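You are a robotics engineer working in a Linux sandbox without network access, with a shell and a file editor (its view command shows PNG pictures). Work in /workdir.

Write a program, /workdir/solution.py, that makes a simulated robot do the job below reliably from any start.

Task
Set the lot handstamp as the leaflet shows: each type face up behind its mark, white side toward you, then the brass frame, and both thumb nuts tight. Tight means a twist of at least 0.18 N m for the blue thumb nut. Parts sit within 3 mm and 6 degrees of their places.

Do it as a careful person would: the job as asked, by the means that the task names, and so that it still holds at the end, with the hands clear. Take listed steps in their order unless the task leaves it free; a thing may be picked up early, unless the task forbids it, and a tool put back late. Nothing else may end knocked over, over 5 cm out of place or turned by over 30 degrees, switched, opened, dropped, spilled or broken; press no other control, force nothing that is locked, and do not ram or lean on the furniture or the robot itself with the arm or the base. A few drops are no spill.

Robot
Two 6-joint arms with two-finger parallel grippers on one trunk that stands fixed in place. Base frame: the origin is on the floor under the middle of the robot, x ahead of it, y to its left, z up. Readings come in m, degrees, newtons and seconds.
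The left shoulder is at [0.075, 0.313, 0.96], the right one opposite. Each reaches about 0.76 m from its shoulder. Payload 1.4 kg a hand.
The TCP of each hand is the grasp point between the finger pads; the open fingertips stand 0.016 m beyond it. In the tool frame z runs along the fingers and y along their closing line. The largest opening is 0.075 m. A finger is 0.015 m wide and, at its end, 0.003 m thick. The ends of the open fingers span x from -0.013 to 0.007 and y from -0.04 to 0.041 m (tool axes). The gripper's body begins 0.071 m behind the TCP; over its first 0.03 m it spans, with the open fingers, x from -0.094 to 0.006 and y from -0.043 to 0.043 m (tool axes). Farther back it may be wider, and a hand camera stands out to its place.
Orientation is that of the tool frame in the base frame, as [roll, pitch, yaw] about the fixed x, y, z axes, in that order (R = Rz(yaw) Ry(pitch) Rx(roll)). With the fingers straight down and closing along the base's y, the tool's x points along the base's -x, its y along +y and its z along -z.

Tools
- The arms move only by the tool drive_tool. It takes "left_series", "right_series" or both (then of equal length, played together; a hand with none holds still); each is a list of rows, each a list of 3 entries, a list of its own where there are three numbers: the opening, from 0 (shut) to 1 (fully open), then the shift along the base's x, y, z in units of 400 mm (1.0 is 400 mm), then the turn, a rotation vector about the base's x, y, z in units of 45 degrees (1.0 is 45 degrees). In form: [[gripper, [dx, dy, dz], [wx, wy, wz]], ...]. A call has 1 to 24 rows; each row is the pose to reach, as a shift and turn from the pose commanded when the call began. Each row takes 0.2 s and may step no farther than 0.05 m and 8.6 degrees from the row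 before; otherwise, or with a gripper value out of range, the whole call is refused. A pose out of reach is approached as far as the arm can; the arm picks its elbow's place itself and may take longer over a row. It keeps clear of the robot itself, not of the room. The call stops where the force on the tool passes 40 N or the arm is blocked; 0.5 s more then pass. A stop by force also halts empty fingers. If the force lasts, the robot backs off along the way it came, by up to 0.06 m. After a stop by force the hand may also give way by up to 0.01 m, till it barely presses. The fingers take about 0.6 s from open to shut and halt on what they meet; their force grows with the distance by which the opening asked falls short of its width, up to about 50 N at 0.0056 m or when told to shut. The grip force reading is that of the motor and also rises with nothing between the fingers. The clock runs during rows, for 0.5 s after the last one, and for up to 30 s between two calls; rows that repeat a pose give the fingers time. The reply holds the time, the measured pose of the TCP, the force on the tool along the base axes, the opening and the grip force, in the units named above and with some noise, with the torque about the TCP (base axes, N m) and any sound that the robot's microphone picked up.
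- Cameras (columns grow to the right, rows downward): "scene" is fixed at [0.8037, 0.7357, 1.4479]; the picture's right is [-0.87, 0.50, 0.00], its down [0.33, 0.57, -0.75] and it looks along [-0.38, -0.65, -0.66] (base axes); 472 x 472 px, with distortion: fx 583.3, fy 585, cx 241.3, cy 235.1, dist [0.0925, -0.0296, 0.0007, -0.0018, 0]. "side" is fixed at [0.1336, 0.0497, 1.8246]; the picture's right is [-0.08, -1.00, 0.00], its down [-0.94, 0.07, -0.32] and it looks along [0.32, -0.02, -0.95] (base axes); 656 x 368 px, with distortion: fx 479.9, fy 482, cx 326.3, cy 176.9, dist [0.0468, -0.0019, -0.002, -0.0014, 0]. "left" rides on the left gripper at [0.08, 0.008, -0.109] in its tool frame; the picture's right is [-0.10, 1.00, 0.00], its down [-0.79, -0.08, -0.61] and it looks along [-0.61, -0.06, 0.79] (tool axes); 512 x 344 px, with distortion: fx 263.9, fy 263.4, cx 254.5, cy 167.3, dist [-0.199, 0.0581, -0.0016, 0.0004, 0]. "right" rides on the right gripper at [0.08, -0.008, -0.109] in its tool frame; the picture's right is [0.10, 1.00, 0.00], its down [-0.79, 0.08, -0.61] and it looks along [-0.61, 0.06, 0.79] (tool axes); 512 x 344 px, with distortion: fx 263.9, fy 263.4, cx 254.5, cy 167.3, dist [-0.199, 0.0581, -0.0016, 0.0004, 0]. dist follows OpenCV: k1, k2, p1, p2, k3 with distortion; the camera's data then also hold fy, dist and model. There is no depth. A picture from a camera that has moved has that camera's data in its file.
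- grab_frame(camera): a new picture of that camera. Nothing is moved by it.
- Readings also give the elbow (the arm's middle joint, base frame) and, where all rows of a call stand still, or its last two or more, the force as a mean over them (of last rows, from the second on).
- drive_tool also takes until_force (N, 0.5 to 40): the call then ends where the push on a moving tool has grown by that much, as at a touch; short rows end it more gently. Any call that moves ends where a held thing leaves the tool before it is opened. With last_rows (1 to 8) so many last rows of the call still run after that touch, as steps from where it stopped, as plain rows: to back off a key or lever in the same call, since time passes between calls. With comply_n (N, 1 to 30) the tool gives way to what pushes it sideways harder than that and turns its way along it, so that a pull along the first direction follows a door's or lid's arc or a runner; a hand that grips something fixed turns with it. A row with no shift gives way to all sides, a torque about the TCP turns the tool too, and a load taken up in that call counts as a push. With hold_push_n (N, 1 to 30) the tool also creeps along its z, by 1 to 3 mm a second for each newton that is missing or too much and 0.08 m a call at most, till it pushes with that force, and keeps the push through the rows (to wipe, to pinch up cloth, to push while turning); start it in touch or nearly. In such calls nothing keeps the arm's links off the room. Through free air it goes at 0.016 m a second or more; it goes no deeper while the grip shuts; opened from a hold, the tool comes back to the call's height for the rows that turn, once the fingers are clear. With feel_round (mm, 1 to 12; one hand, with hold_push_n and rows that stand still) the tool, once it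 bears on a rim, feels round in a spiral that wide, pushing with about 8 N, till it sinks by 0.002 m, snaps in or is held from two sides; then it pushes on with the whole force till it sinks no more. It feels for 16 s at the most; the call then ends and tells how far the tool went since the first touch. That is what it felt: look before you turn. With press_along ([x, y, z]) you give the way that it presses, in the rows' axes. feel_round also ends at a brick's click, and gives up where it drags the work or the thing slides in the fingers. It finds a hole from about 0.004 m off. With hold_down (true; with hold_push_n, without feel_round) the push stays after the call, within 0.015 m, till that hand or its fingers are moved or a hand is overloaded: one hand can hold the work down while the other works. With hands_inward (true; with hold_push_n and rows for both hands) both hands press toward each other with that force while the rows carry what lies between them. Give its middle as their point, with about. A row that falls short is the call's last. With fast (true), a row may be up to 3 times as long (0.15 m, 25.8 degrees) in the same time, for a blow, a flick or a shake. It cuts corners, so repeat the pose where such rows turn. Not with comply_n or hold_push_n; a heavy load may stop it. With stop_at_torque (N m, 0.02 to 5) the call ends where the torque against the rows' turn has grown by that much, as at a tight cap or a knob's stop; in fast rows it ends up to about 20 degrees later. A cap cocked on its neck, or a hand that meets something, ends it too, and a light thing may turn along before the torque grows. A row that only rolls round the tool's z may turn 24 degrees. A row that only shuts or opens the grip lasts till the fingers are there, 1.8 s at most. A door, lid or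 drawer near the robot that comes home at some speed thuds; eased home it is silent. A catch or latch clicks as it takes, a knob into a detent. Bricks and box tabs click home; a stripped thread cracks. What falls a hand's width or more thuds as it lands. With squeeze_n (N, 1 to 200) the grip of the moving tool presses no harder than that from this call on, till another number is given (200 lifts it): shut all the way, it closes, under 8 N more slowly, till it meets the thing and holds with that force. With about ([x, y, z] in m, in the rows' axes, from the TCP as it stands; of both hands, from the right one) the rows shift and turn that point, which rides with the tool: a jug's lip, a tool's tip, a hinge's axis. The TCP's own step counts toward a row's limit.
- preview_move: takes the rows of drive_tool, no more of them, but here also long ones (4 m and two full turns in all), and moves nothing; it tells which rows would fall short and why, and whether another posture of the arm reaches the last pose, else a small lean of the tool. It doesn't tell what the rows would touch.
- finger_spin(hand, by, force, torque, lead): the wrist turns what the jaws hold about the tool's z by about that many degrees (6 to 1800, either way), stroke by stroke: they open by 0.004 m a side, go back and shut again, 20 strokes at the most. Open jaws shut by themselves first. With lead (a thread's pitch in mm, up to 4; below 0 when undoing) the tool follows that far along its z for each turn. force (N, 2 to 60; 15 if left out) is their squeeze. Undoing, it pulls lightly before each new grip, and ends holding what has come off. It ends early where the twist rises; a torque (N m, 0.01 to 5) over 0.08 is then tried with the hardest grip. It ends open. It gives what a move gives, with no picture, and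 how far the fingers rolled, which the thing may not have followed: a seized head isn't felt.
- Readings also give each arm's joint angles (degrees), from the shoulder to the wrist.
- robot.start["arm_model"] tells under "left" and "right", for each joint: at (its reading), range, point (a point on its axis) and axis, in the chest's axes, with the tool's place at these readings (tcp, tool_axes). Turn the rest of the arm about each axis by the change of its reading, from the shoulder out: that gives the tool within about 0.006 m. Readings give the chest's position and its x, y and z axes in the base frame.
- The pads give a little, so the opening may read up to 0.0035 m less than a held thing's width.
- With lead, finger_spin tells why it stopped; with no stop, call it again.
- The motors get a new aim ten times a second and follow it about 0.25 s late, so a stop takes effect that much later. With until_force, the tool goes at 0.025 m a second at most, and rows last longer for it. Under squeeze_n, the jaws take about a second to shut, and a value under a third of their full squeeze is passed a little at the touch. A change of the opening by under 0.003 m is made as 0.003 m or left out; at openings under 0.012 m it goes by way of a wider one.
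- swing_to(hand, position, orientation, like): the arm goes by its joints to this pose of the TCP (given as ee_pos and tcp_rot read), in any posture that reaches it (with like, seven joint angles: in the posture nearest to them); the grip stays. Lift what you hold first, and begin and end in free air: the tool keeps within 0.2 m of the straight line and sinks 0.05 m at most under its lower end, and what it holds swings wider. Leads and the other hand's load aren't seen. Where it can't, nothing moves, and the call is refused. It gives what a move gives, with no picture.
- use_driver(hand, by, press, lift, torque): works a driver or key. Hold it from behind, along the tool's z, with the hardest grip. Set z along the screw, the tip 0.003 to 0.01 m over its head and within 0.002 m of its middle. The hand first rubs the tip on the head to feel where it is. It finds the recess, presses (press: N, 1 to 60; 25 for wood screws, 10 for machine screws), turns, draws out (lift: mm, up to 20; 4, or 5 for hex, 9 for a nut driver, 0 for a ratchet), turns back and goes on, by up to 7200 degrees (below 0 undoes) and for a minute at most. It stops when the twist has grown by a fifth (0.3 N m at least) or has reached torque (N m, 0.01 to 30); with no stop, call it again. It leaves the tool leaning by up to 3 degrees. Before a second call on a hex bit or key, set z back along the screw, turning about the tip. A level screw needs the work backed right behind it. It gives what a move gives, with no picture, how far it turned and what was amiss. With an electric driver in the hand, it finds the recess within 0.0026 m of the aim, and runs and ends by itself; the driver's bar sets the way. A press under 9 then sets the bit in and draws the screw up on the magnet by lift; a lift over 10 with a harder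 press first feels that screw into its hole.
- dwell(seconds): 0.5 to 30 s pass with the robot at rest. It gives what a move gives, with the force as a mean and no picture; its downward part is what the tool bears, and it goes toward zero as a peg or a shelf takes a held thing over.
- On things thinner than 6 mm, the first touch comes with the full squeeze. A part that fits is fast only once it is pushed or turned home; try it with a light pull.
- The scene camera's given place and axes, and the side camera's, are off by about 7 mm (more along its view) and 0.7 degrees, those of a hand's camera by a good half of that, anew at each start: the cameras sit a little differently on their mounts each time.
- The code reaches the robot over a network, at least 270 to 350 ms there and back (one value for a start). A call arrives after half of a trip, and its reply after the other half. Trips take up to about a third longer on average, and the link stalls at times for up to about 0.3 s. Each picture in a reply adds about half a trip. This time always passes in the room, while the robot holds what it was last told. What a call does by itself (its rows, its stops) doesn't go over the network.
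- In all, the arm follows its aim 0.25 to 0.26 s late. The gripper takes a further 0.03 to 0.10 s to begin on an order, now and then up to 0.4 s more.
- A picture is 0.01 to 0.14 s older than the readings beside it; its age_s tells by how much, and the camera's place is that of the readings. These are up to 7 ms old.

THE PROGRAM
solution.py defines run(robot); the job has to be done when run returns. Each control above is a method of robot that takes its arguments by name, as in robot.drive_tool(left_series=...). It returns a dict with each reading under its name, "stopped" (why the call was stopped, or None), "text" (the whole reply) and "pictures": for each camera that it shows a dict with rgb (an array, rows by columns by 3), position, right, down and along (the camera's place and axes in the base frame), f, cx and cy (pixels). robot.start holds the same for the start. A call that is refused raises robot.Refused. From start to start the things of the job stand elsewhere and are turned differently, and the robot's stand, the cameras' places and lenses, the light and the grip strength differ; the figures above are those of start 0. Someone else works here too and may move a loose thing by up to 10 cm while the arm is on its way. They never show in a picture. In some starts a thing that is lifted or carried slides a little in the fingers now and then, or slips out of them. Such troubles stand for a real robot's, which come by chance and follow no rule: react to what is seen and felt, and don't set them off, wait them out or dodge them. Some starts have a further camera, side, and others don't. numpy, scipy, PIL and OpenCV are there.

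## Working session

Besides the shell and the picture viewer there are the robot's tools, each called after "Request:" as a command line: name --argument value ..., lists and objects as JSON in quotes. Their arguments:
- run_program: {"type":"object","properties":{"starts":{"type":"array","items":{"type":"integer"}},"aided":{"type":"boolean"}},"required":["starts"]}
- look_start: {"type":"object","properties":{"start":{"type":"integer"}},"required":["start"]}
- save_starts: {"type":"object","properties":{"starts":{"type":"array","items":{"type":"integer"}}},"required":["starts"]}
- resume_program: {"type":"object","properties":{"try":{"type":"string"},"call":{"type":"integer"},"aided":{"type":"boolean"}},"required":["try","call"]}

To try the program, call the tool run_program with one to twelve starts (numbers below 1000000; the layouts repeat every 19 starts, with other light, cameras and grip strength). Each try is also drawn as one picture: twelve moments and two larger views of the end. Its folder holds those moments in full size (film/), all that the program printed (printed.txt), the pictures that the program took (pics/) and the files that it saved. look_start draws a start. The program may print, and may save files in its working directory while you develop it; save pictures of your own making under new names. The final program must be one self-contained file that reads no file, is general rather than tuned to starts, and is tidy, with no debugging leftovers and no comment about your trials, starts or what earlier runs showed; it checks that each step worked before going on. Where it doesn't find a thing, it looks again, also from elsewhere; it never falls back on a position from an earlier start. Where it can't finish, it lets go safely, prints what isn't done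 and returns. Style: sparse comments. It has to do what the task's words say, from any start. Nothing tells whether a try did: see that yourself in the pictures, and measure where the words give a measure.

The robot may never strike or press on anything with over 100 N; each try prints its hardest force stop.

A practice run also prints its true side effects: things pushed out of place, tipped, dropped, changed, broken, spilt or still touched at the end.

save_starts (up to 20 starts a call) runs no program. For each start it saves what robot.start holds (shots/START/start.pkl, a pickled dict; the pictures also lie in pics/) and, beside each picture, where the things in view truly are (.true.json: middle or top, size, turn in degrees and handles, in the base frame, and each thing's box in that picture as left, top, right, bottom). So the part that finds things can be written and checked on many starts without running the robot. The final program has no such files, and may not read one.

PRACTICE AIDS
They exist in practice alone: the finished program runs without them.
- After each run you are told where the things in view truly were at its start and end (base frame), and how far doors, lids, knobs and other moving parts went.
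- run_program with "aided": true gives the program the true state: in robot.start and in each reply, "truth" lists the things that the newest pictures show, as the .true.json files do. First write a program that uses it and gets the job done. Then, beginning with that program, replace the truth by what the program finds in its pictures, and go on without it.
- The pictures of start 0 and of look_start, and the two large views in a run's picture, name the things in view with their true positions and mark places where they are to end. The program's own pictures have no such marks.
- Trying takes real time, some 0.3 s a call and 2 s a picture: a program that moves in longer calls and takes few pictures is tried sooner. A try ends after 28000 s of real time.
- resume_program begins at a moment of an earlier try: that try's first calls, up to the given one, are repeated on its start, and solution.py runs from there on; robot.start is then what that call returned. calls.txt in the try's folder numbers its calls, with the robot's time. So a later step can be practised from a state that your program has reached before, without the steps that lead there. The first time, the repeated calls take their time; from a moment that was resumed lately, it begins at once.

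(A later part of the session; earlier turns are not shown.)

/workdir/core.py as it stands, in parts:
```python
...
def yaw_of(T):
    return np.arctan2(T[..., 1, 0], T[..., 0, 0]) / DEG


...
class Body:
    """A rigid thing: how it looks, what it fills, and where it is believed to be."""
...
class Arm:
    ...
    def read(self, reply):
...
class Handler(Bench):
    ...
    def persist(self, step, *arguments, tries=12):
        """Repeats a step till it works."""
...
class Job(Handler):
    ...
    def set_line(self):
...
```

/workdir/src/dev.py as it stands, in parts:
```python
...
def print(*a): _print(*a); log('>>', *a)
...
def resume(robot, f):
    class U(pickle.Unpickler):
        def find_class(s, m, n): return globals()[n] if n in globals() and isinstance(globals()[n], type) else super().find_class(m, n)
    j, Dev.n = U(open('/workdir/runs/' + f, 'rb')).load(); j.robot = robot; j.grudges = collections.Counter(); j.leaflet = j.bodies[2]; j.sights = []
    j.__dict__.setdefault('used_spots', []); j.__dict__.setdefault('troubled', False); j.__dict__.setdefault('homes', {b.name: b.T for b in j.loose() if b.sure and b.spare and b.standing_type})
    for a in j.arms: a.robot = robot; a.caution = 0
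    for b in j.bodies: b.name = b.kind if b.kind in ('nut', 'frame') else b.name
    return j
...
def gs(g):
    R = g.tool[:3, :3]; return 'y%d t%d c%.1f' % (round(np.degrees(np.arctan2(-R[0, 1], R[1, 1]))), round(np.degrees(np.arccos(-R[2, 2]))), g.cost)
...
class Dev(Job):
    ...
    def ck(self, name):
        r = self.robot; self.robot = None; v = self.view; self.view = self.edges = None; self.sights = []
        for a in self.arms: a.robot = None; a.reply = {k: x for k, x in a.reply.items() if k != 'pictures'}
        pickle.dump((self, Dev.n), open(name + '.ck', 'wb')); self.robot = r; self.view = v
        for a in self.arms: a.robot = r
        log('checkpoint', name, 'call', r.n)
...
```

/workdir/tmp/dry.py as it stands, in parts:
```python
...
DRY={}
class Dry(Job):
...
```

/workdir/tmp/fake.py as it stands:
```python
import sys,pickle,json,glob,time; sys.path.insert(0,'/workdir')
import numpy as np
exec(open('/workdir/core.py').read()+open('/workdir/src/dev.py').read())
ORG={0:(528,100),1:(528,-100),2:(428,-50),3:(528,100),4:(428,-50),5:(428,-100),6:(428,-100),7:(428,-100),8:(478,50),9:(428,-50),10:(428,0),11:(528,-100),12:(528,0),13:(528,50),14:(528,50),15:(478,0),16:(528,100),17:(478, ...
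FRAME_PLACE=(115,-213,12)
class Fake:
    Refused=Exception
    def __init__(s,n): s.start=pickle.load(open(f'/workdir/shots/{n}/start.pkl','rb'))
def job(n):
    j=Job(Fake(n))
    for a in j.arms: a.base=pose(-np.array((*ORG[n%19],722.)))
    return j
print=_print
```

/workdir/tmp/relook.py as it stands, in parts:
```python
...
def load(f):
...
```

View /workdir/runs/068_start380/film.png

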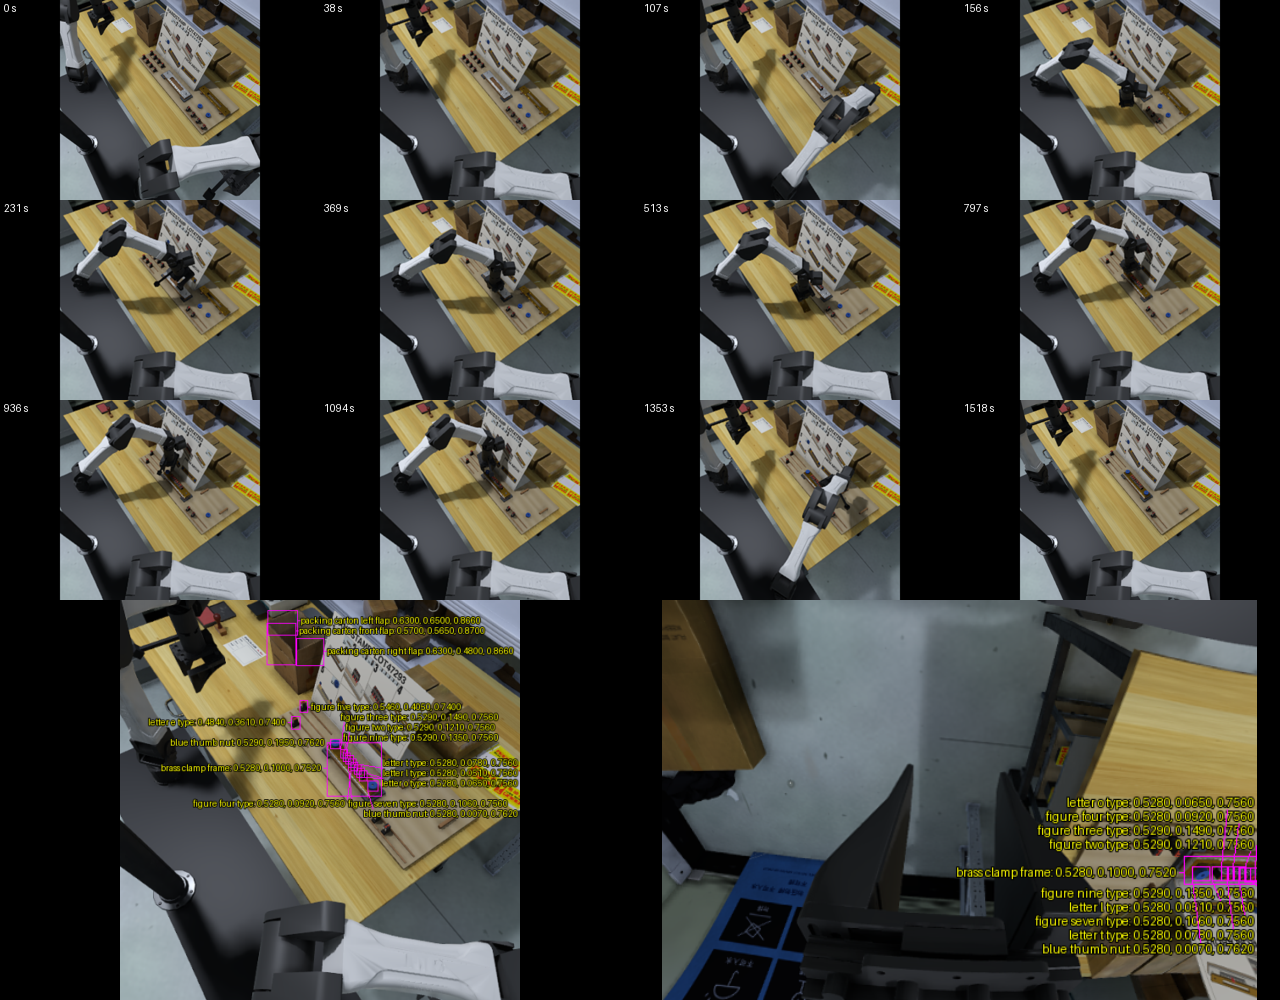

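```bash
cd /workdir; sed -n 1,150p src/b_model.py
```

```text
# ------------------------------------------------------------------- model

LINE = 'LOT47293'
PITCH, TYPE_WIDTH, SLOT_END = 14.2, 13.8, 56.8
SLOT_FLOOR, BLOCK_TOP, STUD_TOP, STUD_Y = 16.0, 25.0, 43.0, 94.0
TYPE_TOP, FACE, FRAME_THICK, NUT_THICK = 33.5, 34.7, 8.0, 13.0
TABLE = -12.0
RACKS = [(-45, 1), (17, 1), (-45, -1)]
RACK_PLACES = np.array([(x, side * y) for x, side in RACKS for y in (173, 217, 261, 305)], float)
LEVELS = (0, TABLE, 12, SLOT_FLOOR, BLOCK_TOP, BLOCK_TOP + FRAME_THICK)
NUT, FRAME, UNREAD = 'nut', 'frame', 'type ?'
ON_GROUND = spread((2, 2, 0.05), (0.1, 0.1, 3))

# Strokes of the type faces, as (y, x) pairs.
GLYPHS = {
    'L': [[(-4.3, 5.6), (-4.3, -5.8), (4.1, -5.8)]],
    'O': [[(-2.2, 5.8), (2.2, 5.8), (4.3, 3.5), (4.3, -3.5), (2.2, -5.8), (-2.2, -5.8), (-4.3, -3.5),
           (-4.3, 3.5), (-2.2, 5.8)]],
    'T': [[(-4.1, 5.8), (4.1, 5.8)], [(0, 5.8), (0, -5.6)]],
    'E': [[(4.1, 5.8), (-4.3, 5.8), (-4.3, -5.8), (4.1, -5.8)], [(-4.3, 0.2), (1.8, 0.2)]],
    'F': [[(4.1, 5.8), (-4.3, 5.8), (-4.3, -5.6)], [(-4.3, 0.2), (1.8, 0.2)]],
    '1': [[(-3.1, 3.1), (0, 5.8), (0, -5.8)], [(-3.2, -5.8), (3.2, -5.8)]],
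    '2': [[(-4.3, 3.5), (-2.2, 5.8), (2.2, 5.8), (4.3, 3.5), (4.3, 1.5), (-4.3, -5.8), (4.1, -5.8)]],
    '3': [[(-4.1, 5.8), (4.3, 5.8), (-0.4, 0.9), (2.4, 0.7), (4.3, -1.3), (4.3, -3.5), (2.2, -5.8), (-4.1, -5.8)]],
    '4': [[(2.2, -5.6), (2.2, 5.8), (-4.3, -2.2), (4.2, -2.2)]],
    '5': [[(4.1, 5.8), (-4.3, 5.8), (-4.3, 0.9), (2.2, 0.9), (4.3, -1.2), (4.3, -3.5), (2.2, -5.8), (-4.1, -5.8)]],
    '7': [[(-4.1, 5.8), (4.3, 5.8), (-1.7, -5.6)]],
    '9': [[(4.3, -0.6), (-2.2, -0.6), (-4.3, 1.4), (-4.3, 3.5), (-2.2, 5.8), (2.2, 5.8), (4.3, 3.5), (4.3, -2.3),
           (1.8, -5.8), (-2.6, -5.8)]],
}

# Rough colours of upward faces and of flanks.
COLOURS = {
    'table': [(200, 175, 100), (200, 175, 100)], 'board': [(175, 167, 142), (135, 120, 85)],
    'type': [(36, 38, 42), (28, 30, 33)], 'label': [(200, 200, 195), (200, 200, 195)],
    'red': [(200, 70, 45), (150, 45, 30)], 'metal': [(150, 155, 162), (125, 120, 95)],
    'wood': [(135, 100, 72), (115, 84, 55)], 'rail': [(160, 128, 95), (115, 88, 62)],
    'cradle': [(68, 76, 86), (25, 27, 30)], 'paper': [(215, 215, 212), (200, 202, 198)],
    'brass': [(140, 108, 22), (125, 85, 12)], 'nut': [(32, 64, 150), (26, 53, 125)],
    'hole': [(12, 24, 60), (12, 24, 60)], 'unsure': [(85, 92, 100), (85, 92, 100)],
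}
MATERIALS = list(COLOURS)
TABLE_TOP, UNSURE, METAL, BLACK, RED, BRASS, BLUE = map(
    MATERIALS.index, ('table', 'unsure', 'metal', 'type', 'red', 'brass', 'nut'))
LOG_COLOURS = np.log(np.array(list(COLOURS.values()), float))
CORNERS = np.array(list(itertools.product((-1, 1), repeat=3)), float)
BOX_EDGES = np.array([(i, j) for i in range(8) for j in range(i) if bin(i ^ j).count('1') == 1])


def box(xs, ys, zs, material='unsure', T=np.eye(4)):
    """A box from its spans; a single number stands for a span of plus and minus that."""
    spans = np.array([(-s, s) if np.isscalar(s) else s for s in (xs, ys, zs)], float)
    return T @ pose(spans.mean(1)), np.abs(np.diff(spans)[:, 0]) / 2, MATERIALS.index(material)


def prism(radius, sides, zs, material, place=(0, 0, 0)):
    return [box(radius, radius * np.tan(np.pi / sides), zs, material, yawed(place, a))
            for a in np.arange(0, 180, 360 / sides)]


class Boxes:
    def __init__(self, boxes):
        self.T, self.half, self.material = (np.array(column) for column in zip(*boxes))

    def __len__(self):
        return len(self.T)

    def placed(self, T):
        return list(zip(T @ self.T, self.half, self.material))

    def around(self, point, reach):
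        """The boxes near a point, and those that are large."""
        near = norm(np.maximum(np.abs(self.origins(point)) - self.half, 0), axis=1) < reach
        keep = near | (self.half.max(1) > 130)
        return Boxes(zip(self.T[keep], self.half[keep], self.material[keep]))

    def local(self, vectors):
        axes = self.T[:, :3, :3].transpose(1, 0, 2).reshape(3, -1).astype(np.float32)
        return (vectors.astype(np.float32) @ axes).reshape(len(vectors), len(self), 3)

    def origins(self, point):
        return np.einsum('mji,mj->mi', self.T[:, :3, :3], point - self.T[:, :3, 3]).astype(np.float32)

    def cast(self, origin, rays):
        """Range, box and outward normal of what each ray meets first."""
        d = self.local(rays)
        rate = 1 / np.where(np.abs(d) < 1e-9, np.float32(1e-9), d)
        middle, reach = -self.origins(origin) * rate, np.abs(rate) * self.half.astype(np.float32)
        lo, hi = middle - reach, middle + reach
        enter = np.maximum(np.maximum(lo[..., 0], lo[..., 1]), lo[..., 2])
        leave = np.minimum(np.minimum(hi[..., 0], hi[..., 1]), hi[..., 2])
        enter = np.where((enter <= leave) & (enter > 0), enter, np.inf)
        each, first = np.arange(len(rays)), enter.argmin(1)
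        axis = lo[each, first].argmax(1)
        return enter[each, first], first, -self.T[first, :3, axis] * np.sign(d[each, first, axis])[:, None]

    def beyond(self, points):
        """How far each point lies outside each box, along that box's axes."""
        return np.abs(self.local(points) + self.origins(np.zeros(3))) - self.half.astype(np.float32)

    def distance(self, points):
        """Signed distance from each point to the nearest box."""
        d = self.beyond(points)
        deepest = np.maximum(np.maximum(d[..., 0], d[..., 1]), d[..., 2])
        d = np.maximum(d, 0) ** 2
        return (np.sqrt(d[..., 0] + d[..., 1] + d[..., 2]) + np.minimum(deepest, 0)).min(1)

    def tops(self, points):
        """Height of the highest of these upright boxes under or over each point."""
        inside = (self.beyond(points)[..., :2] < 0).all(-1)
        return np.where(inside, self.T[:, 2, 3] + self.half[:, 2], -np.inf).max(1)

    def skin(self, spacing):
        """Points on the outside, their outward normals as long as their areas, and their materials."""
        rows = []
        for T, half, material in zip(self.T, self.half, self.material):
            counts = np.ceil(2 * half / spacing)
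            axes = [(2 * np.arange(n) + 1 - n) * h / n for n, h in zip(counts, half)]
            for k, s in itertools.product(range(3), (-1, 1)):
                points = carried(T, np.array(list(itertools.product(*axes[:k], [s * half[k]], *axes[k + 1:]))))
                normal = s * T[:3, k] * np.prod(np.delete(2 * half / counts, k))
                rows += [(*point, *normal, material) for point in points]
        rows = np.array(rows)
        rows = rows[self.distance(rows[:, :3] + 0.1 * unit(rows[:, 3:6])) > 0.05]
        overlaps = (self.beyond(rows[:, :3] - 0.05 * unit(rows[:, 3:6])) < 0).all(-1).sum(1, keepdims=True)
        return rows[:, :3], rows[:, 3:6] / np.maximum(overlaps, 1), rows[:, 6].astype(int)


class Body:
    """A rigid thing: how it looks, what it fills, and where it is believed to be."""

    def __init__(self, name, kind, looks, solid, T, doubt):
        self.name, self.kind = name, kind
        self.looks, self.solid = Boxes(looks), Boxes(solid)
        self.T, self.doubt = T, doubt
        self.holder = None
        self.seated = self.sure = False
        self.print_edges = np.empty((0, 2, 3))

    def skin(self):
        return self.looks.skin(5 if self.kind == 'frame' else 2.5)

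    def outline(self):
        """Points along the edges, in the body's own frame."""
        ends = carried(self.solid.T, self.solid.half[:, None] * CORNERS)[:, BOX_EDGES].reshape(-1, 2, 3)
        points = np.vstack([np.linspace(a, b, int(norm(b - a) / 10) + 2) for a, b in ends])
        return points[np.unique(np.round(points / 4), axis=0, return_index=True)[1]]
```

```bash
cd /workdir; sed -n 150,286p src/b_model.py; ls start0/pics; python - <<'E'
import json,glob
f=sorted(glob.glob('shots/0/pics/*true.json')+glob.glob('shots/0/*true.json'))
print(f)
d=json.load(open(f[0]))
t=d if isinstance(d,list) else d.get('things')
for x in t:
    if 'frame' in x['name'] or 'nut' in x['name'] or 'nine' in x['name']: print(x)
print([k for k in d] if isinstance(d,dict) else '')
E
```

```text
    @property
    def middle(self):
        return carried(self.T, self.outline).mean(0)

    @property
    def standing_type(self):
        return self.kind == 'type' and self.T[2, 2] > 0.9

    @property
    def spare(self):
        return self.kind == 'type' and self.name[-1] not in LINE + '?'

    def poses_alike(self):
        step = {'type': 360, 'frame': 180, 'nut': 30}[self.kind]
        return self.T @ np.array([yawed((0, 0, 0), yaw) for yaw in range(0, 360, step)])

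    def attitudes(self):
        """The ways it may lie when it has fallen over, as poses over a point of the ground under its middle."""
        turns = {'type': (90 * X, -90 * X, 99.3 * Y, -99.3 * Y), 'nut': (90 * Y, 180 * Y), 'frame': (90 * Y,)}
        for R in (turn(vector * DEG) for vector in turns[self.kind]):
            points = self.outline @ R.T
            yield pose(-np.r_[(points.min(0) + points.max(0))[:2] / 2, points[:, 2].min()], R)


def make_board():
    looks = [box((-200, 500), (-340, 800), (-50, TABLE), 'table'),
             box((-75.5, 207), 329, (TABLE, 0), 'board')]
    for s in (-1, 1):
        looks += [box(33.4, (s * 113.2, s * 120.8), (0, 10), 'cradle'),
                  box((85.5, 143.5), (s * 80 - 218, s * 80 - 208), (0, 12), 'rail')]
        looks += [box((k * 26, k * 33.4), (s * 83.3, s * 113.2), (0, 10), 'cradle') for k in (-1, 1)]
        looks += [box((x + s * 12.7, x + s * 17.8), (k * 158, k * 320), (0, 3), 'rail') for x, k in RACKS]
    carton = box((25, 400), (368, 800), (TABLE, 185))
    return Body('board', 'fixed', looks, looks + [carton], pose(), spread(0.01, 0.002))


def make_leaflet():
    sheet = box((0, 3), (-92, 328.5), (0, 297), 'paper', pose((66.5, 0, 2), turn(Y * 15 * DEG)))
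    looks = [sheet, box((71.5, 200), (-92, 328.5), (0, 4)), box((65.5, 70.5), (-92, 328.5), (0, 0.7))]
    return Body('leaflet', 'fixed', looks, [sheet, box((110, 205), (-92, 328.5), (0, 170))],
                pose(), spread((0.7, 0.7, 0.3), 0.15))


def make_block():
    top = (SLOT_FLOOR, BLOCK_TOP - 0.2)
    solid = [box(24.5, 111.5, (0, SLOT_FLOOR), 'wood')]
    looks = [box((-22.8, -12.4), 57, (top[1], BLOCK_TOP), 'paper')]
    for s in (-1, 1):
        solid += [box((s * 12.4, s * 24), 110.4, top, 'metal'),
                  box(12.4, (s * 56.8, s * 110.4), top, 'metal')]
        solid += prism(2.6, 8, (top[1], STUD_TOP), 'unsure', (0, s * STUD_Y, 0))
        looks += [box((s * 12.38, s * 12.4), 56.8, top, 'wood'), box(12.4, (s * 56.78, s * 56.8), top, 'wood')]
    return Body('block', 'fixed', solid + looks, solid, pose(), spread((0.5, 0.5, 0.05), (0.02, 0.02, 0.2)))


def make_type(glyph, T):
    foot = box(12, 6.9, (0, 9), 'type')
    looks = [foot, box(8, 6.9, (9, TYPE_TOP), 'type'), box((-8.15, -8), 6.1, (17.7, 32.4), 'label')]
    if glyph not in GLYPHS:
        looks.append(box(7, 5.4, (TYPE_TOP, 35.3)))
    for stroke in GLYPHS.get(glyph, []):
        for (y0, x0), (y1, x1) in zip(stroke, stroke[1:]):
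            looks.append(box((-0.7, np.hypot(x1 - x0, y1 - y0) + 0.7), 0.9, (TYPE_TOP, 35.3), 'red',
                             yawed((x0, y0, 0), np.arctan2(y1 - y0, x1 - x0) / DEG)))
    solid = [foot, box(8, 6.9, (9, TYPE_TOP)), box(7, 5.4, (TYPE_TOP, 35.5))]
    doubt = spread((1.5, 1.5, 0.1), (0.2, 0.2, 3)) if T[2, 2] > 0.9 else spread((1.5, 1.5, 0.7), 3)
    return Body('type ' + glyph, 'type', looks, solid, T, doubt)


def make_frame(T):
    solid = []
    for s in (-1, 1):
        solid += [box((s * 9, s * 20), 110.4, (0, FRAME_THICK), 'brass'),
                  box(9, (s * 57.3, s * 110.4), (0, FRAME_THICK), 'brass')]
    if T[2, 2] < 0:
        T = T @ pose(FRAME_THICK * Z, turn(Y * np.pi))
    T = T @ yawed((0, 0, 0), 180 * (T[1, 1] < 0))
    doubt = spread((2, 2, 0.05), (0.1, 0.05, 1.5)) if T[2, 2] > 0.99999 else spread((2, 2, 0.1), (0.3, 2.5, 1.5))
    return Body(FRAME, 'frame', solid, solid, T, doubt)


TURNED_OVER = pose((NUT_THICK + 3) * Z, turn(Y * np.pi))


def make_nut(T):
    solid = prism(13, 12, (3, NUT_THICK), 'nut') + prism(6.7, 8, (0, 3), 'unsure')
    looks = solid + prism(2.7, 8, (12, NUT_THICK + 0.02), 'hole') + prism(6.7, 8, (-0.1, 0.1), 'metal')
    doubt = spread((2, 2, 0.15), (0.3, 0.3, 5)) if T[2, 2] > 0.99999 else spread((2, 2, 0.5), 4)
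    return Body(NUT, 'nut', looks, solid, T, doubt)


# For seeking a fallen part: its maker, its telling material, the least patch of that, the point which such
# a patch shows, the steps of the search, and groups of attitudes to begin from.
FALLEN = {
    'frame': (make_frame, BRASS, 400, 0 * Z, np.r_[4, 16, 4, 4 * DEG, 10 * DEG, 4 * DEG],
              [[pose(y * Y, turn(Y * roll * DEG)) for y in (-40, 0, 40)] for roll in (0, 30, 60, 90)]),
    'type': (functools.partial(make_type, '?'), UNSURE, 12, 20 * Z, np.r_[2.5, 2.5, 3, 7 * DEG, 7 * DEG, 7 * DEG],
             [[pose(axes=turn(Y * tilt * DEG)) @ yawed(z * Z, spin) for spin in (0, 90, 180, 270) for z in (-14, -6, 2)]
              for tilt in (0, 55, 95, 180)]),
    'nut': (make_nut, BLUE, 60, 9 * Z, np.r_[2, 2, 2, 8 * DEG, 8 * DEG, 0],
            [[pose(axes=turn(Y * tilt * DEG))] for tilt in (15, 55, 125, 165)]),
}

# A finger's outline in the tool frame: x, thickness outward from its pad, z.
FINGER_OUTLINES = np.array([
    [(6.1, 24.8, -53.7), (5.9, 7.5, -11.5), (5.6, 2.9, 16.3), (4.2, 0.7, 17.6), (-7.3, 0, 14.5),
     (-44, 1.7, -28.2)],
    [(5.8, 23.1, -49.1), (5.6, 7.5, -11.4), (5.5, 2.6, 16.3), (4.6, 0.1, 16.5), (-8.1, -0.2, 13.8),
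     (-43.9, 1.5, -28.4)]])
# Sections across a finger: z, least x, thickness.
FINGER_SECTIONS = np.array([(16, -6.5, 2.7), (-12, -30, 7.5), (-29, -44, 14.5), (-54, -66, 25),
                            (-71, -80, 25)], float)


def finger_points(opening, levels, spacing):
    points = []
    for z in levels:
        back, thick = (np.interp(-z, -FINGER_SECTIONS[:, 0], FINGER_SECTIONS[:, k]) for k in (1, 2))
        for x in np.linspace(back, 6, int(np.ceil((6 - back) / spacing)) + 1):
            points += [(x, s * (opening / 2 + t), z) for s in (-1, 1) for t in (0, thick)]
    return np.array(points)


@functools.cache
def hand_balls(opening):
    """Centres and radii of balls that cover the hand, with more to spare farther from the tips."""
    tips = finger_points(opening, (16, 12, 8, 4, 0, -5, -10), 5)
    roots = finger_points(opening, (-18, -29, -42, -56), 14)
    palm = np.array(list(itertools.product(np.linspace(-84, -2, 5), np.linspace(-36, 36, 4), (-81, -95))))
    stalk = np.linspace((0, 0, -125), (80, 0, -112), 5)
    wrist = np.linspace((-44, 0, -125), (-44, 0, -240), 5)
    parts = (tips, 0), (roots, 3), (palm, 14), (stalk, 24), (wrist, 44)
    return np.vstack([p for p, _ in parts]), np.concatenate([np.full(len(p), r) for p, r in parts])


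000_left.json
000_left.png
000_right.json
000_right.png
000_scene.json
000_scene.png
000_side.json
000_side.png
['shots/0/pics/000_left.true.json', 'shots/0/pics/000_right.true.json', 'shots/0/pics/000_scene.true.json', 'shots/0/pics/000_side.true.json']
{'name': 'figure nine type', 'centre': [0.483, 0.405, 0.74], 'size': [0.014, 0.024, 0.036], 'yaw': -90.0, 'tilt': 0, 'foot_top_z': [0.722, 0.758], 'box': [212, 188, 225, 208]}
{'name': 'brass clamp frame', 'centre': [0.643, -0.113, 0.738], 'size': [0.221, 0.04, 0.008], 'yaw': -90.0, 'tilt': 0, 'foot_top_z': [0.734, 0.742], 'box': [1, 232, 65, 248]}
{'name': 'blue thumb nut', 'centre': [0.553, -0.095, 0.728], 'size': [0.027, 0.027, 0.013], 'yaw': -90.0, 'tilt': 0, 'foot_top_z': [0.722, 0.735], 'box': [20, 209, 33, 220]}
{'name': 'blue thumb nut', 'centre': [0.553, -0.165, 0.728], 'size': [0.027, 0.027, 0.013], 'yaw': -90.0, 'tilt': 0, 'foot_top_z': [0.722, 0.735], 'box': [-3, 209, 12, 219]}
['time_s', 'things']
```

```bash
cd /workdir; grep -n "pick frame\|view_from\|lay\|done set_frame" runs/068_start380/trace.txt | head -20; grep -n -A14 "pick .* frame" runs/068_start380/trace.txt | cut -c1-200
```

```text
2:  view_from [-14.  209.   34.7] 150 (left)
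4:  view_from [-14.  239.   34.7] 70 (left)
8:  view_from [ -45.  -209.    34.7] 150 (right)
10:  view_from [ -45.  -239.    34.7] 70 (right)
14:  view_from [ 0.  0. 25.] 60
74:  view_from [  0.2 -35.5  46.7] 50
166:  view_from [ 0.1 -1.1 46.8] 50
206:done set_frame clock 597 cpu 7
208:  view_from [ 0.1  0.4 46.8] 50
220:  view_from [ 0.4  0.5 46.7] 50
232:  view_from [ 0.4 -0.6 46.7] 50
490:  view_from [ 0.5  0.4 46.6] 50
178:  pick right frame[114.9 -212.7 11.9 | 0.1 -0.0 0.1] y90 t28 c7.5
179-    k087 r t473 0.72 [1.9 -1.5 2.5 | 0.4 -0.7 0.2] block:76/23 frame:80/264  
180-    k088 r t476 0.78 [-0.8 0.1 0.2 | -0.0 0.0 0.1] block:100/1 frame:78/181  
181-     send 2 [110.6 -218.5 26.1 | -0.2 -31.4 91.5] F[-4.6, -0.5, 0.9] M[0.02, -0.11, 0.0] o39.6 f50
182-    k089 r t481 0.69 [0.0 0.8 0.8 | 0.0 -0.0 0.1] frame:76/169  
183-    k090 r t484 0.78 [-0.8 -0.3 -2.6 | -0.0 0.3 0.0] block:89/29 frame:69/135 held [114.8 -211.9 50.5 | 0.2 0.5 -0.3]  TRUE[ 0.2 -1.1  0.5] y0 t1/1
184-  put right [-125.0 0.0 -12.0 | 0.0 0.0 -10.0]
185-    k091 r t490 0.81 [-1.6 -1.1 -4.3 | -0.5 0.2 0.4] block:85/252 frame:77/184 held [-128.1 0.3 27.8 | 1.2 19.9 -9.3]  TRUE[-0.2 -1.1  1.5] y0 t20/20
186-    k092 r t500 0.78 [0.1 -1.2 -0.7 | -0.2 0.3 -0.2] block:86/252 frame:65/255  
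187:  pick left frame[-124.6 -1.2 -12.0 | 0.0 0.1 169.8] y90 t0 c0.0
188-    k093 l t513 0.78 [-0.2 -0.4 1.0 | 0.2 -0.3 0.2] block:88/343 frame:86/165  
189-    k094 l t516 0.82 [-0.4 -0.3 -0.3 | -0.1 0.1 0.1] block:84/307 frame:83/266  
190-     send 2 [-125.1 1.4 5.7 | 0.2 0.2 -99.8] F[-1.4, 0.7, 1.8] M[-0.07, -0.1, 0.01] o39.8 f50
191-    k095 l t519 0.76 [-0.3 -1.2 -1.0 | -0.1 0.1 -0.2] block:70/302 frame:72/200  
192-    k096 l t522 0.84 [-0.9 -0.9 -1.1 | 0.1 0.0 -0.2] block:86/341 frame:75/214 held [-124.9 -1.1 29.4 | -0.5 0.4 170.1]  TRUE[ 0.9 -0.9  0.6] y-0 t0/0
193-    k097 l t531 0.64 [-1.1 0.4 1.2 | -0.1 0.2 -0.4] block:100/2 9:68/32 2:71/23 4:45/10 7:100/8 O:100/24 T:100/10 frame:76/193 held [-0.2 0.5 74.0 | 0.1 -0.1 -0.4]  TRUE[ 1.2 -0.5  1. ] y0 t1/0
194-    k098 l t538 0.78 [-0.5 0.7 -1.1 | 0.0 0.3 0.0] 9:89/37 2:66/28 3:100/22 L:48/31 4:79/22 7:83/26 O:76/30 T:85/13 frame:51/179 held [-0.9 0.4 53.2 | 0.3 0.7 0.1]  TRUE[ 0.9 -0.3  0.8] y-0 t1/1
195-    k099 l t545 0.87 [0.3 0.6 0.1 | -0.0 0.1 0.1] block:0/0 9:100/35 2:100/22 3:82/20 L:60/16 4:66/18 7:76/20 O:76/30 T:100/11 frame:73/193 held [-1.6 1.1 56.5 | 0.1 0.7 0.3]  TRUE[ 0.6 -0.1  0.5]
196-     tremble  [2.0 -0.8 52.8 | -0.1 -0.4 0.2] F[1.4, -0.4, -4.4] M[0.04, 0.0, 0.01] o39.8 f50
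197-     tremble push [-1.1 -1.2 47.4 | -0.1 0.2 0.0] F[-0.2, 0.3, -2.4] M[-0.13, -0.01, -0.02] o39.8 f50
198-     tremble push [-0.8 2.1 42.7 | 0.7 0.4 -0.2] F[1.0, 0.2, -2.1] M[0.01, -0.01, -0.01] o39.8 f50
199-     tremble push [-0.9 0.9 42.2 | 0.3 0.0 0.0] F[-2.3, 0.2, -3.7] M[-0.1, 0.0, 0.03] o39.8 f50
200-     tremble push [-0.5 0.3 42.7 | 0.3 0.2 -0.3] F[2.3, -1.4, -0.7] M[0.05, 0.04, 0.04] o39.8 f50
201-     tremble push [-1.1 -0.1 34.6 | 0.5 0.4 -0.3] F[0.4, -0.9, -5.1] M[-0.07, 0.01, -0.02] o39.8 f50
```

```bash
cd /workdir; cat src/e_plan.py; cat tmp/dry2.py; ls runs/066_start1007 | head -30; grep -n "poses_alike" src/[a-h]_*.py
```

```text
# ---------------------------------------------------------------- planning

def grip_pose(tip, yaw, tilt, lean=0):
    """The tool with the middle of its fingertips at `tip`, tilted about its closing line."""
    R = turn(Y * -lean * DEG) @ turn(Z * yaw * DEG) @ turn(Y * -tilt * DEG) @ DOWN
    return pose(np.asarray(tip, float) - 16 * R[:, 2], R)


def nut_grip(yaw, tilt):
    return grip_pose(turn(Z * yaw * DEG) @ (4 * np.tan(tilt * DEG) - 3, 0, 3 + 0.06 * abs(tilt)), yaw, tilt)


def foot_overlap(tool):
    """How far the fingers have to move up a type to keep off its wider foot."""
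    points = carried(tool, finger_points(16, range(-30, 17), 1))
    return max(12 - points[np.abs(points[:, 1]) < 8, 2].min(), 0)


@dataclasses.dataclass(eq=False)
class Grip:
    """A way to hold a thing: the tool in its frame, its width, a cost, and the tool as it is set down."""
    tool: np.ndarray
    width: float
    cost: float
    seats: bool = True
    down: np.ndarray = None
    spare: float = 14

    def __post_init__(self):
        self.down = self.tool if self.down is None else self.down
        self.opening = self.width + self.spare


@functools.cache
def grips_for(kind):
    grips = []
    if kind == 'type':
        for yaw in (0, 90, 180, -90):
            along, width = turn(Z * yaw * DEG) @ X, 16 if yaw % 180 else TYPE_WIDTH
            tilts = 0, *range(-50, -19, 5), -10, 10, *range(20, 51, 5)
            for tilt, off in itertools.product(tilts, (-5.5, -4, -2, 0, 2, 4, 5.5)):
                tip = along * (off + 6 * np.tan(tilt * DEG)) + Z * (20.5 + 0.04 * abs(tilt))
                grips.append(Grip(grip_pose(tip, yaw, tilt), width, (tilt / 22) ** 2 + (off / 4) ** 2, width == 16))
            # A type that lies is held askew and rights itself the last bit as it is set down.
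            for tilt, side in itertools.product(range(45, 136, 5), (-1, 1)):
                tool = grip_pose(side * 0.5 * along + 21 * Z, yaw, side * tilt)
                tipped = pose(2.2 * Z, turn(np.cross(Z, along) * side * 13 * DEG))
                if (rise := foot_overlap(tool) if yaw % 180 else 0) < 9:
                    tool = shifted(tool, Z * rise)
                    grips.append(Grip(tool, width, 9 + rise / 4, False, tipped @ tool))
            # In a narrow place it is taken as it can be, and laid down elsewhere.
            for tilt, side, depth, z in itertools.product((70, 90, 110), (-1, 1), (0.5, -3), (4.5, 17, 22, 28)):
                tool = grip_pose(side * depth * along + z * Z, yaw, side * tilt)
                if z < 9 or not yaw % 180 or foot_overlap(tool) < 1.5:
                    grips.append(Grip(tool, 24 if z < 9 and yaw % 180 else width, 15 - depth, False, spare=9))
        for roll, yaw, depth in itertools.product(range(0, 360, 15), (90, -90), (1.5, -2, -4)):
            tool = yawed(17.6 * Z, roll) @ grip_pose(depth * X, yaw, 0, 90)
            grips.append(Grip(tool, 35.3, 16 - depth, False, spare=9))
    elif kind == 'nut':
        for yaw, tilt in itertools.product(range(0, 360, 30), range(-40, 41, 10)):
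            grips.append(Grip(nut_grip(yaw, tilt), 26, (tilt / 22) ** 2))
        # A nut on its edge is let go tipped and rights itself; one that lies upside down is first stood on its edge.
        for yaw, side, tilt, tipped in itertools.product(range(0, 360, 30), (-1, 1), range(50, 181, 10),
                                                         (15, 30, 45, 90, 180)):
            tool = grip_pose(8 * Z, yaw, side * tilt) @ pose(4 * Z)
            if tilt > 120:
                tool = pose(NUT_THICK * Z, turn(Y * np.pi)) @ nut_grip(yaw, side * (tilt - 180))
            down = grip_pose((9.5 + min(tipped, 60) / 15) * Z, 0, side * (tilt - tipped)) @ pose(4 * Z)
            if abs(tilt - tipped) <= 50:
                grips.append(Grip(tool, 26, 8 + tipped / 10, False, down, 12))
        for roll, yaw in itertools.product(range(0, 360, 15), (90, -90)):
            tool = yawed(6.5 * Z, roll) @ grip_pose(2 * X, yaw, 0, 90)
            grips.append(Grip(tool, NUT_THICK, 19, False, grip_pose(12 * Z, 0, 0), 10))
    else:
        # Far away the frame is only reached with the hand leaning across it.
        for yaw, tilt, lean in itertools.product((90, -90), range(-30, 31, 10), (-20, -10, 0, 7, 10, 13, 16, 18, 20)):
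            low = 2.5 + 0.05 * abs(tilt)
            tool = grip_pose(Z * (low - 0.22 * abs(lean)), yaw, tilt, lean)
            tool = shifted(tool, Z * max(-11.2 - carried(tool, finger_points(50, [16], 20))[:, 2].min(), 0))
            grips.append(Grip(tool, 40, (tilt / 22) ** 2 + abs(lean) / 3, lean == 0, grip_pose(Z * low, yaw, tilt), 10))
        # Where it has fallen it may have to be taken by one of its long bars, or by an end.
        for yaw, tilt, lean, side, along, depth in itertools.product((90, -90), (-20, 0, 20), range(-15, 91, 15),
                                                                     (-1, 1), (0, -30, 30), (1.5, 3.5)):
            tool = grip_pose((14.5 * side, along, 4), yaw, tilt, -side * lean) @ pose(depth * Z)
            rolled = pose(Z * (2 + abs(lean) / 3), turn(Y * -side * min(lean, 60) * DEG))
            grips.append(Grip(tool, 12, 15 - depth + (abs(tilt) + abs(along) + abs(lean)) / 15, False, rolled @ tool))
        for yaw, tilt, end in itertools.product((0, 180), range(10, 51, 10), (-83.9, 83.9)):
            tool = grip_pose((0, end, 1.5 + 0.09 * abs(tilt)), yaw, tilt)
            dipped = carried(tool, finger_points(0, range(17), 2))
            dipped = dipped[dipped[:, 2] < FRAME_THICK, 0]
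            tool = shifted(tool, -X * (dipped.min() + dipped.max()) / 2)
            grips.append(Grip(tool, 53.1, 18 + abs(tilt) / 15, False, spare=10))
    return grips


def clearance(arm, obstacles, tools, opening, load=None):
    """Least distance between the obstacles and the hand, with what it carries, at each tool pose."""
    centres, radii = hand_balls(round(opening))
    if load is not None:
        centres, radii = np.vstack([centres, load]), np.r_[radii, np.zeros(len(load))]
    least = []
    for T in tools:
        near = obstacles.around(T[:3, 3] - 30 * T[:3, 2], 140)
        least.append(min((near.distance(carried(T, centres)) - radii).min(), near.distance(arm.motor_rims(T)).min() - 4))
    return np.array(least)


def reach_costs(arm, tools):
    """How near the arm's limits each tool pose lies; infinite where it can't be come down to."""
    cost = np.full(tools.shape[:-2], np.inf)
    downward = tools[..., 2, 2] < -0.6
    if downward.any():
        room = arm.joints_for(np.array([tools[downward], shifted(tools[downward], Z * 45)]))[1].min(0)
        cost[downward] = np.interp(room, (8, 18, 25, 32, 40), (12, 4.5, 2, 0.7, 0), left=np.inf)
    return cost


def room_cost(arm, obstacles, tool, grip, seating=False):
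    """How tightly the hand fits at a tool pose; infinite where it doesn't."""
    openings = [grip.width - 1] if seating else [grip.width, grip.opening]
    free = np.array([clearance(arm, obstacles, [tool], opening)[0] for opening in openings])
    least = 1.5 if seating and grip.width < 20 else 0.4
    return np.inf if free.min() < least else 4 * np.mean(np.maximum(1 - free / 3.75, 0) ** 2)
exec(open('/workdir/tmp/dry.py').read().split('V=0')[0])
def work(s,arm,*st):
    T=s.slot_place(len(s.line),s.side); arm.slide(T@inv(arm.grip)); DRY['seatbend']=min(DRY['seatbend'],arm.joints[2]/DEG)
Dry.work=work
_ed=Dry.ease_down
def ed(s,arm,goal,l):
    _ed(s,arm,goal,l); DRY['log'].append('roll%.0f'%(arm.reading[5]/DEG))
Dry.ease_down=ed; Dry.survey=lambda s:None
for d in sorted(glob.glob('runs/065*')+glob.glob('runs/064*'))[int(sys.argv[1])::2]:
    n=int(d[-3:])%19; ck=sorted(glob.glob(d+'/*.ck'),key=lambda f:int(f.split('/c')[1][:-3]))[1]
    for margin in (0,2):
        j=resume(Fake(n),ck[5:]); j.__class__=Dry
        for a in j.arms: a.limits=a.limits+np.outer((1,-1),[0,0,0,0,0,margin*DEG])
        DRY.update(bend=99,lim=99,seatbend=99,rows=0,puts=0,log=[]); out=[]
        print=lambda *a: out.append(' '.join(map(str,a)))
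        try: j.do()
        except Trouble as e: out.append('STOPPED %s'%e)
        print=_print
        print(n,margin,'side',j.side,'puts',DRY['puts'],'lim %.1f'%(DRY['lim']+margin),out,re.sub(r' c\d+\.\d','',' | '.join(DRY['log'])) if (re:=__import__('re')) else 0,flush=True)
calls.txt
film
film.png
pics
printed.txt
solution.py
src/b_model.py:163:    def poses_alike(self):
src/g_job.py:88:        obstacles, poses = self.obstacles(body), body.poses_alike()
```

```bash
cd /workdir; python - <<'E'
import cv2,numpy as np
a=cv2.imread('runs/068_start380/k087.jpg'); b=cv2.imread('runs/068_start380/k093.jpg')
cv2.imwrite('tmp/v.png',np.vstack([a,b]))
print(a.shape)
E
ls pics | head -30; ls tmp/*.png | head -50
```

```text
(688, 1024, 3)
tmp/m.png
tmp/m1.png
tmp/m2.png
tmp/m_scene_0.png
tmp/m_scene_1.png
tmp/m_scene_2.png
tmp/m_scene_3.png
tmp/m_side_0.png
tmp/m_side_1.png
tmp/m_side_2.png
tmp/m_side_3.png
tmp/o.png
tmp/v.png
tmp/v1.png
tmp/v2.png
```

View /workdir/tmp/v.png

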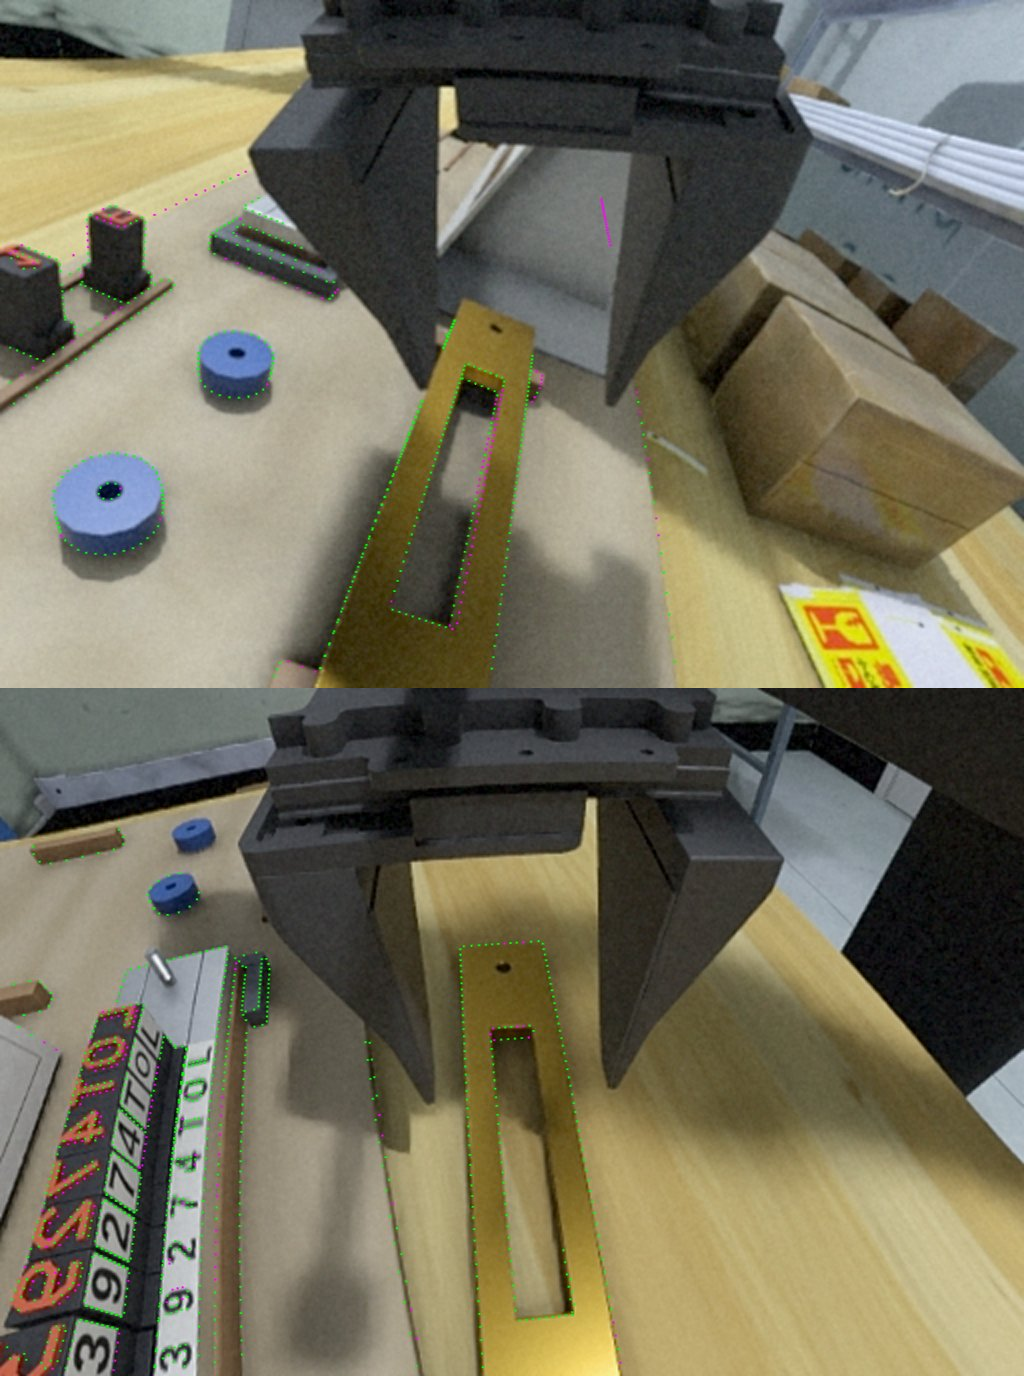

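```bash
cd /workdir; cat tmp/dry.py | head -60; cat > tmp/dry3.py <<'E'
exec(open('/workdir/tmp/dry2.py').read().split('for d in sorted')[0])
import re
_pa=Body.poses_alike
def pa(s):
    p=_pa(s)
    return p[:1] if s.kind=='frame' and KEEP else p
Body.poses_alike=pa
_plan=Dry.plan
def plan(s,body,goal):
    out=_plan(s,body,goal)
    if body.kind=='frame': FR.append('%s c%.1f %s%s yaw%.0f'%(out[1].side[0] if out[1] else None,out[0],gs(out[2]) if out[2] else '',' spot%s'%out[3][:2,3] if out[3] is not None else '',yaw_of(body.T)))
    return out
Dry.plan=plan
for d in sorted(glob.glob('runs/065*')+glob.glob('runs/064*'))[int(sys.argv[1])::2]:
    n=int(d[-3:])%19; ck=sorted(glob.glob(d+'/*.ck'),key=lambda f:int(f.split('/c')[1][:-3]))[1]
    for KEEP in (0,1):
        j=resume(Fake(n),ck[5:]); j.__class__=Dry; FR=[]
        DRY.update(bend=99,lim=99,seatbend=99,rows=0,puts=0,log=[]); out=[]
        print=lambda *a: out.append(' '.join(map(str,a)))
        try: j.set_line(); j.persist(j.set_frame)
        except Trouble as e: out.append('STOPPED %s'%e)
        print=_print
        print(n,KEEP,out,' | '.join(FR),flush=True)
E
(python tmp/dry3.py 0 > tmp/d0.txt 2>&1 &) ; python tmp/dry3.py 1 > tmp/d1.txt 2>&1; sleep 15; cat tmp/d0.txt tmp/d1.txt | sort -n | cut -c1-220
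```

```text
exec(open('/workdir/tmp/fake.py').read())
import copy
CK=[f[5:] for f in sorted(glob.glob("runs/0[34]*/c2[0-9].ck")) if f[5:8]>="036"]
def things(n):
    out={}
    for f in glob.glob(f'shots/{n}/pics/*.true.json'):
        for t in json.load(open(f))['things']: out[(t['name'],tuple(t['centre']))]=t
    return list(out.values())
def k_follow(self,path,opening=None,**k):
    for q in path: 
        room=self.joints_for(self.tools_at(q))[1] if False else 0
    DRY['bend']=min(DRY['bend'],path[:,2].min()/DEG); DRY['rows']+=len(path)
    DRY['lim']=min(DRY['lim'],np.minimum(path-self.error(path)-self.limits[0],self.limits[1]-path+self.error(path)).min()/DEG)
    self.reading=self.aim=path[-1]-self.error(path[-1])
    if opening is not None: self.opening=self.asked=opening
    self.carry(); return True
def k_open(self,o,rows=2,**k):
    self.asked=o; self.opening=o or (self.way.width if self.held else DRY['width']); return True
Arm.follow=k_follow; Arm.set_opening=k_open; Arm.aim_anew=lambda s:None; Arm.unload=lambda s:setattr(s,'burden',0)
DRY={}
class Dry(Job):
    def look(s,arm):
        s.found={b:(50,.9) for b in s.bodies}
    def take_stock(s,arm,*a):
        s.look(arm)
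        for b in s.loose(): b.sure=True
    def pick(s,arm,body,grip):
        DRY['width']=grip.width; DRY['log'].append('%s%s %s'%(body.name.split()[-1],arm.side[0],gs(grip))); super().pick(arm,body,grip)
    def put(s,arm,spot):
        b=arm.held; super().put(arm,spot); b.T=nudged(spot,np.r_[s.rng.normal(0,1.5,2),0,0,0,s.rng.normal(0,1.5*DEG)]); DRY['puts']+=1
    def work(s,arm,poses,pace):
        super().work(arm,poses,pace); T=s.slot_place(len(s.line),s.side); arm.slide(T@inv(arm.grip)); DRY['seatbend']=min(DRY['seatbend'],arm.joints[2]/DEG)
    def offset(s,b): return 0.
    def ease_down(s,arm,goal,ledges):
        T=s.block.T@goal@inv(arm.grip); s.travel(arm,shifted(T,Z*(ledges[0][0]+23))); arm.slide(T)
    def fit_nut(s,stud):
        if stud not in s.nuts: s.start_nut(stud)
        seat=np.array([0,stud,NUT_SEAT]); arm,tilt,first,last=s.strokes_for(seat); s.use(arm); DRY['log'].append('stroke%s%d/%d'%(arm.side[0],tilt,first-last))
        T=pose(seat)@nut_grip(first,tilt); s.travel(arm,shifted(T,Z*36),NUT_OPENING); arm.slide(T); s.tight.add(stud); arm.slide(shifted(T,Z*35))
    def survey(s):
        for arm in s.arms:
            rack=np.r_[RACK_PLACES[RACK_PLACES[:,1]*arm.mirror>0].mean(0),FACE]
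            s.view_from(rack-30*arm.mirror*Y,150,[arm],spare=40,opening=30); s.view_from(rack,70,[arm])
        s.find(FRAME); s.view_from(BLOCK_TOP*Z,60)
def dry(n,seed,move=0):
    rng=np.random.default_rng(seed); ck=CK[seed%len(CK)]; m=int(ck.split('start')[1].split('/')[0])%19
    old=resume(Fake(m),ck); j=Dry(Fake(n)); j.rng=rng; org=np.array((*ORG[n%19],722.))
    for a,o in zip(j.arms,old.arms):
        a.base=pose(np.array((*ORG[m],722.))-org)@o.base; a.errors=o.errors.copy(); a.mount=o.mount
    for t in things(n):
        c=np.array(t['centre'])*1000-org; nm=t['name']
        if nm.endswith(' type'): b=make_type(NAMES[nm[:-5]],yawed((*c[:2],0),t['yaw']+90))
        elif 'nut' in nm: b=make_nut(yawed((*c[:2],0),rng.uniform(0,30)))
        elif 'frame' in nm and 'brass' in nm: b=make_frame(yawed((*c[:2],12),0))
        else: continue
        b.T=nudged(b.T,np.r_[rng.normal(0,.5,2),0,0,0,rng.normal(0,1*DEG)]); j.bodies.append(b)
    have=[b.name for b in j.bodies]
    for g,p in zip('L2E9473',RACK_PLACES):
        if 'type '+g not in have: j.bodies.append(make_type(g,pose((*p,0))))
    if FRAME not in have: j.bodies.append(make_frame(yawed(FRAME_PLACE,0)))
1 0 [] r c15.5 y90 t18 c6.0 spot[-125.    0.] yaw0 | r c1.9 y-90 t0 c0.0 yaw9
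1 1 [] r c15.5 y90 t18 c6.0 spot[-125.    0.] yaw0 | r c1.9 y-90 t0 c0.0 yaw9
5 0 [] r c0.4 y90 t0 c0.0 yaw0
5 0 [] r c0.5 y90 t0 c0.0 yaw0
5 1 [] r c0.4 y90 t0 c0.0 yaw0
5 1 [] r c0.5 y90 t0 c0.0 yaw0
8 0 [] r c13.7 y-90 t12 c2.5 spot[-125. -160.] yaw0 | l c2.6 y-90 t10 c0.2 yaw12
8 1 [] r c13.7 y-90 t12 c2.5 spot[-125. -160.] yaw0 | l c2.6 y-90 t10 c0.2 yaw12
10 0 ['Trouble: no way to take the type 4', 'Trouble: no way to take the type 4', 'Trouble: no way to take the type 4', 'Trouble: no way to take the type 4', 'Trouble: no way to take the type 4', 'Trouble: no way to take
12 0 [] r c25.3 y90 t22 c6.9 spot[-125.   40.] yaw-0 | l c9.0 y90 t20 c0.8 yaw-9
12 1 [] r c25.3 y90 t22 c6.9 spot[-125.   40.] yaw-0 | l c9.0 y90 t20 c0.8 yaw-9
15 0 [] r c12.7 y-90 t10 c3.3 spot[-125. -120.] yaw-0 | l c1.8 y-90 t10 c0.2 yaw6
15 1 [] r c12.7 y-90 t10 c3.3 spot[-125. -120.] yaw-0 | l c1.8 y-90 t10 c0.2 yaw6
```

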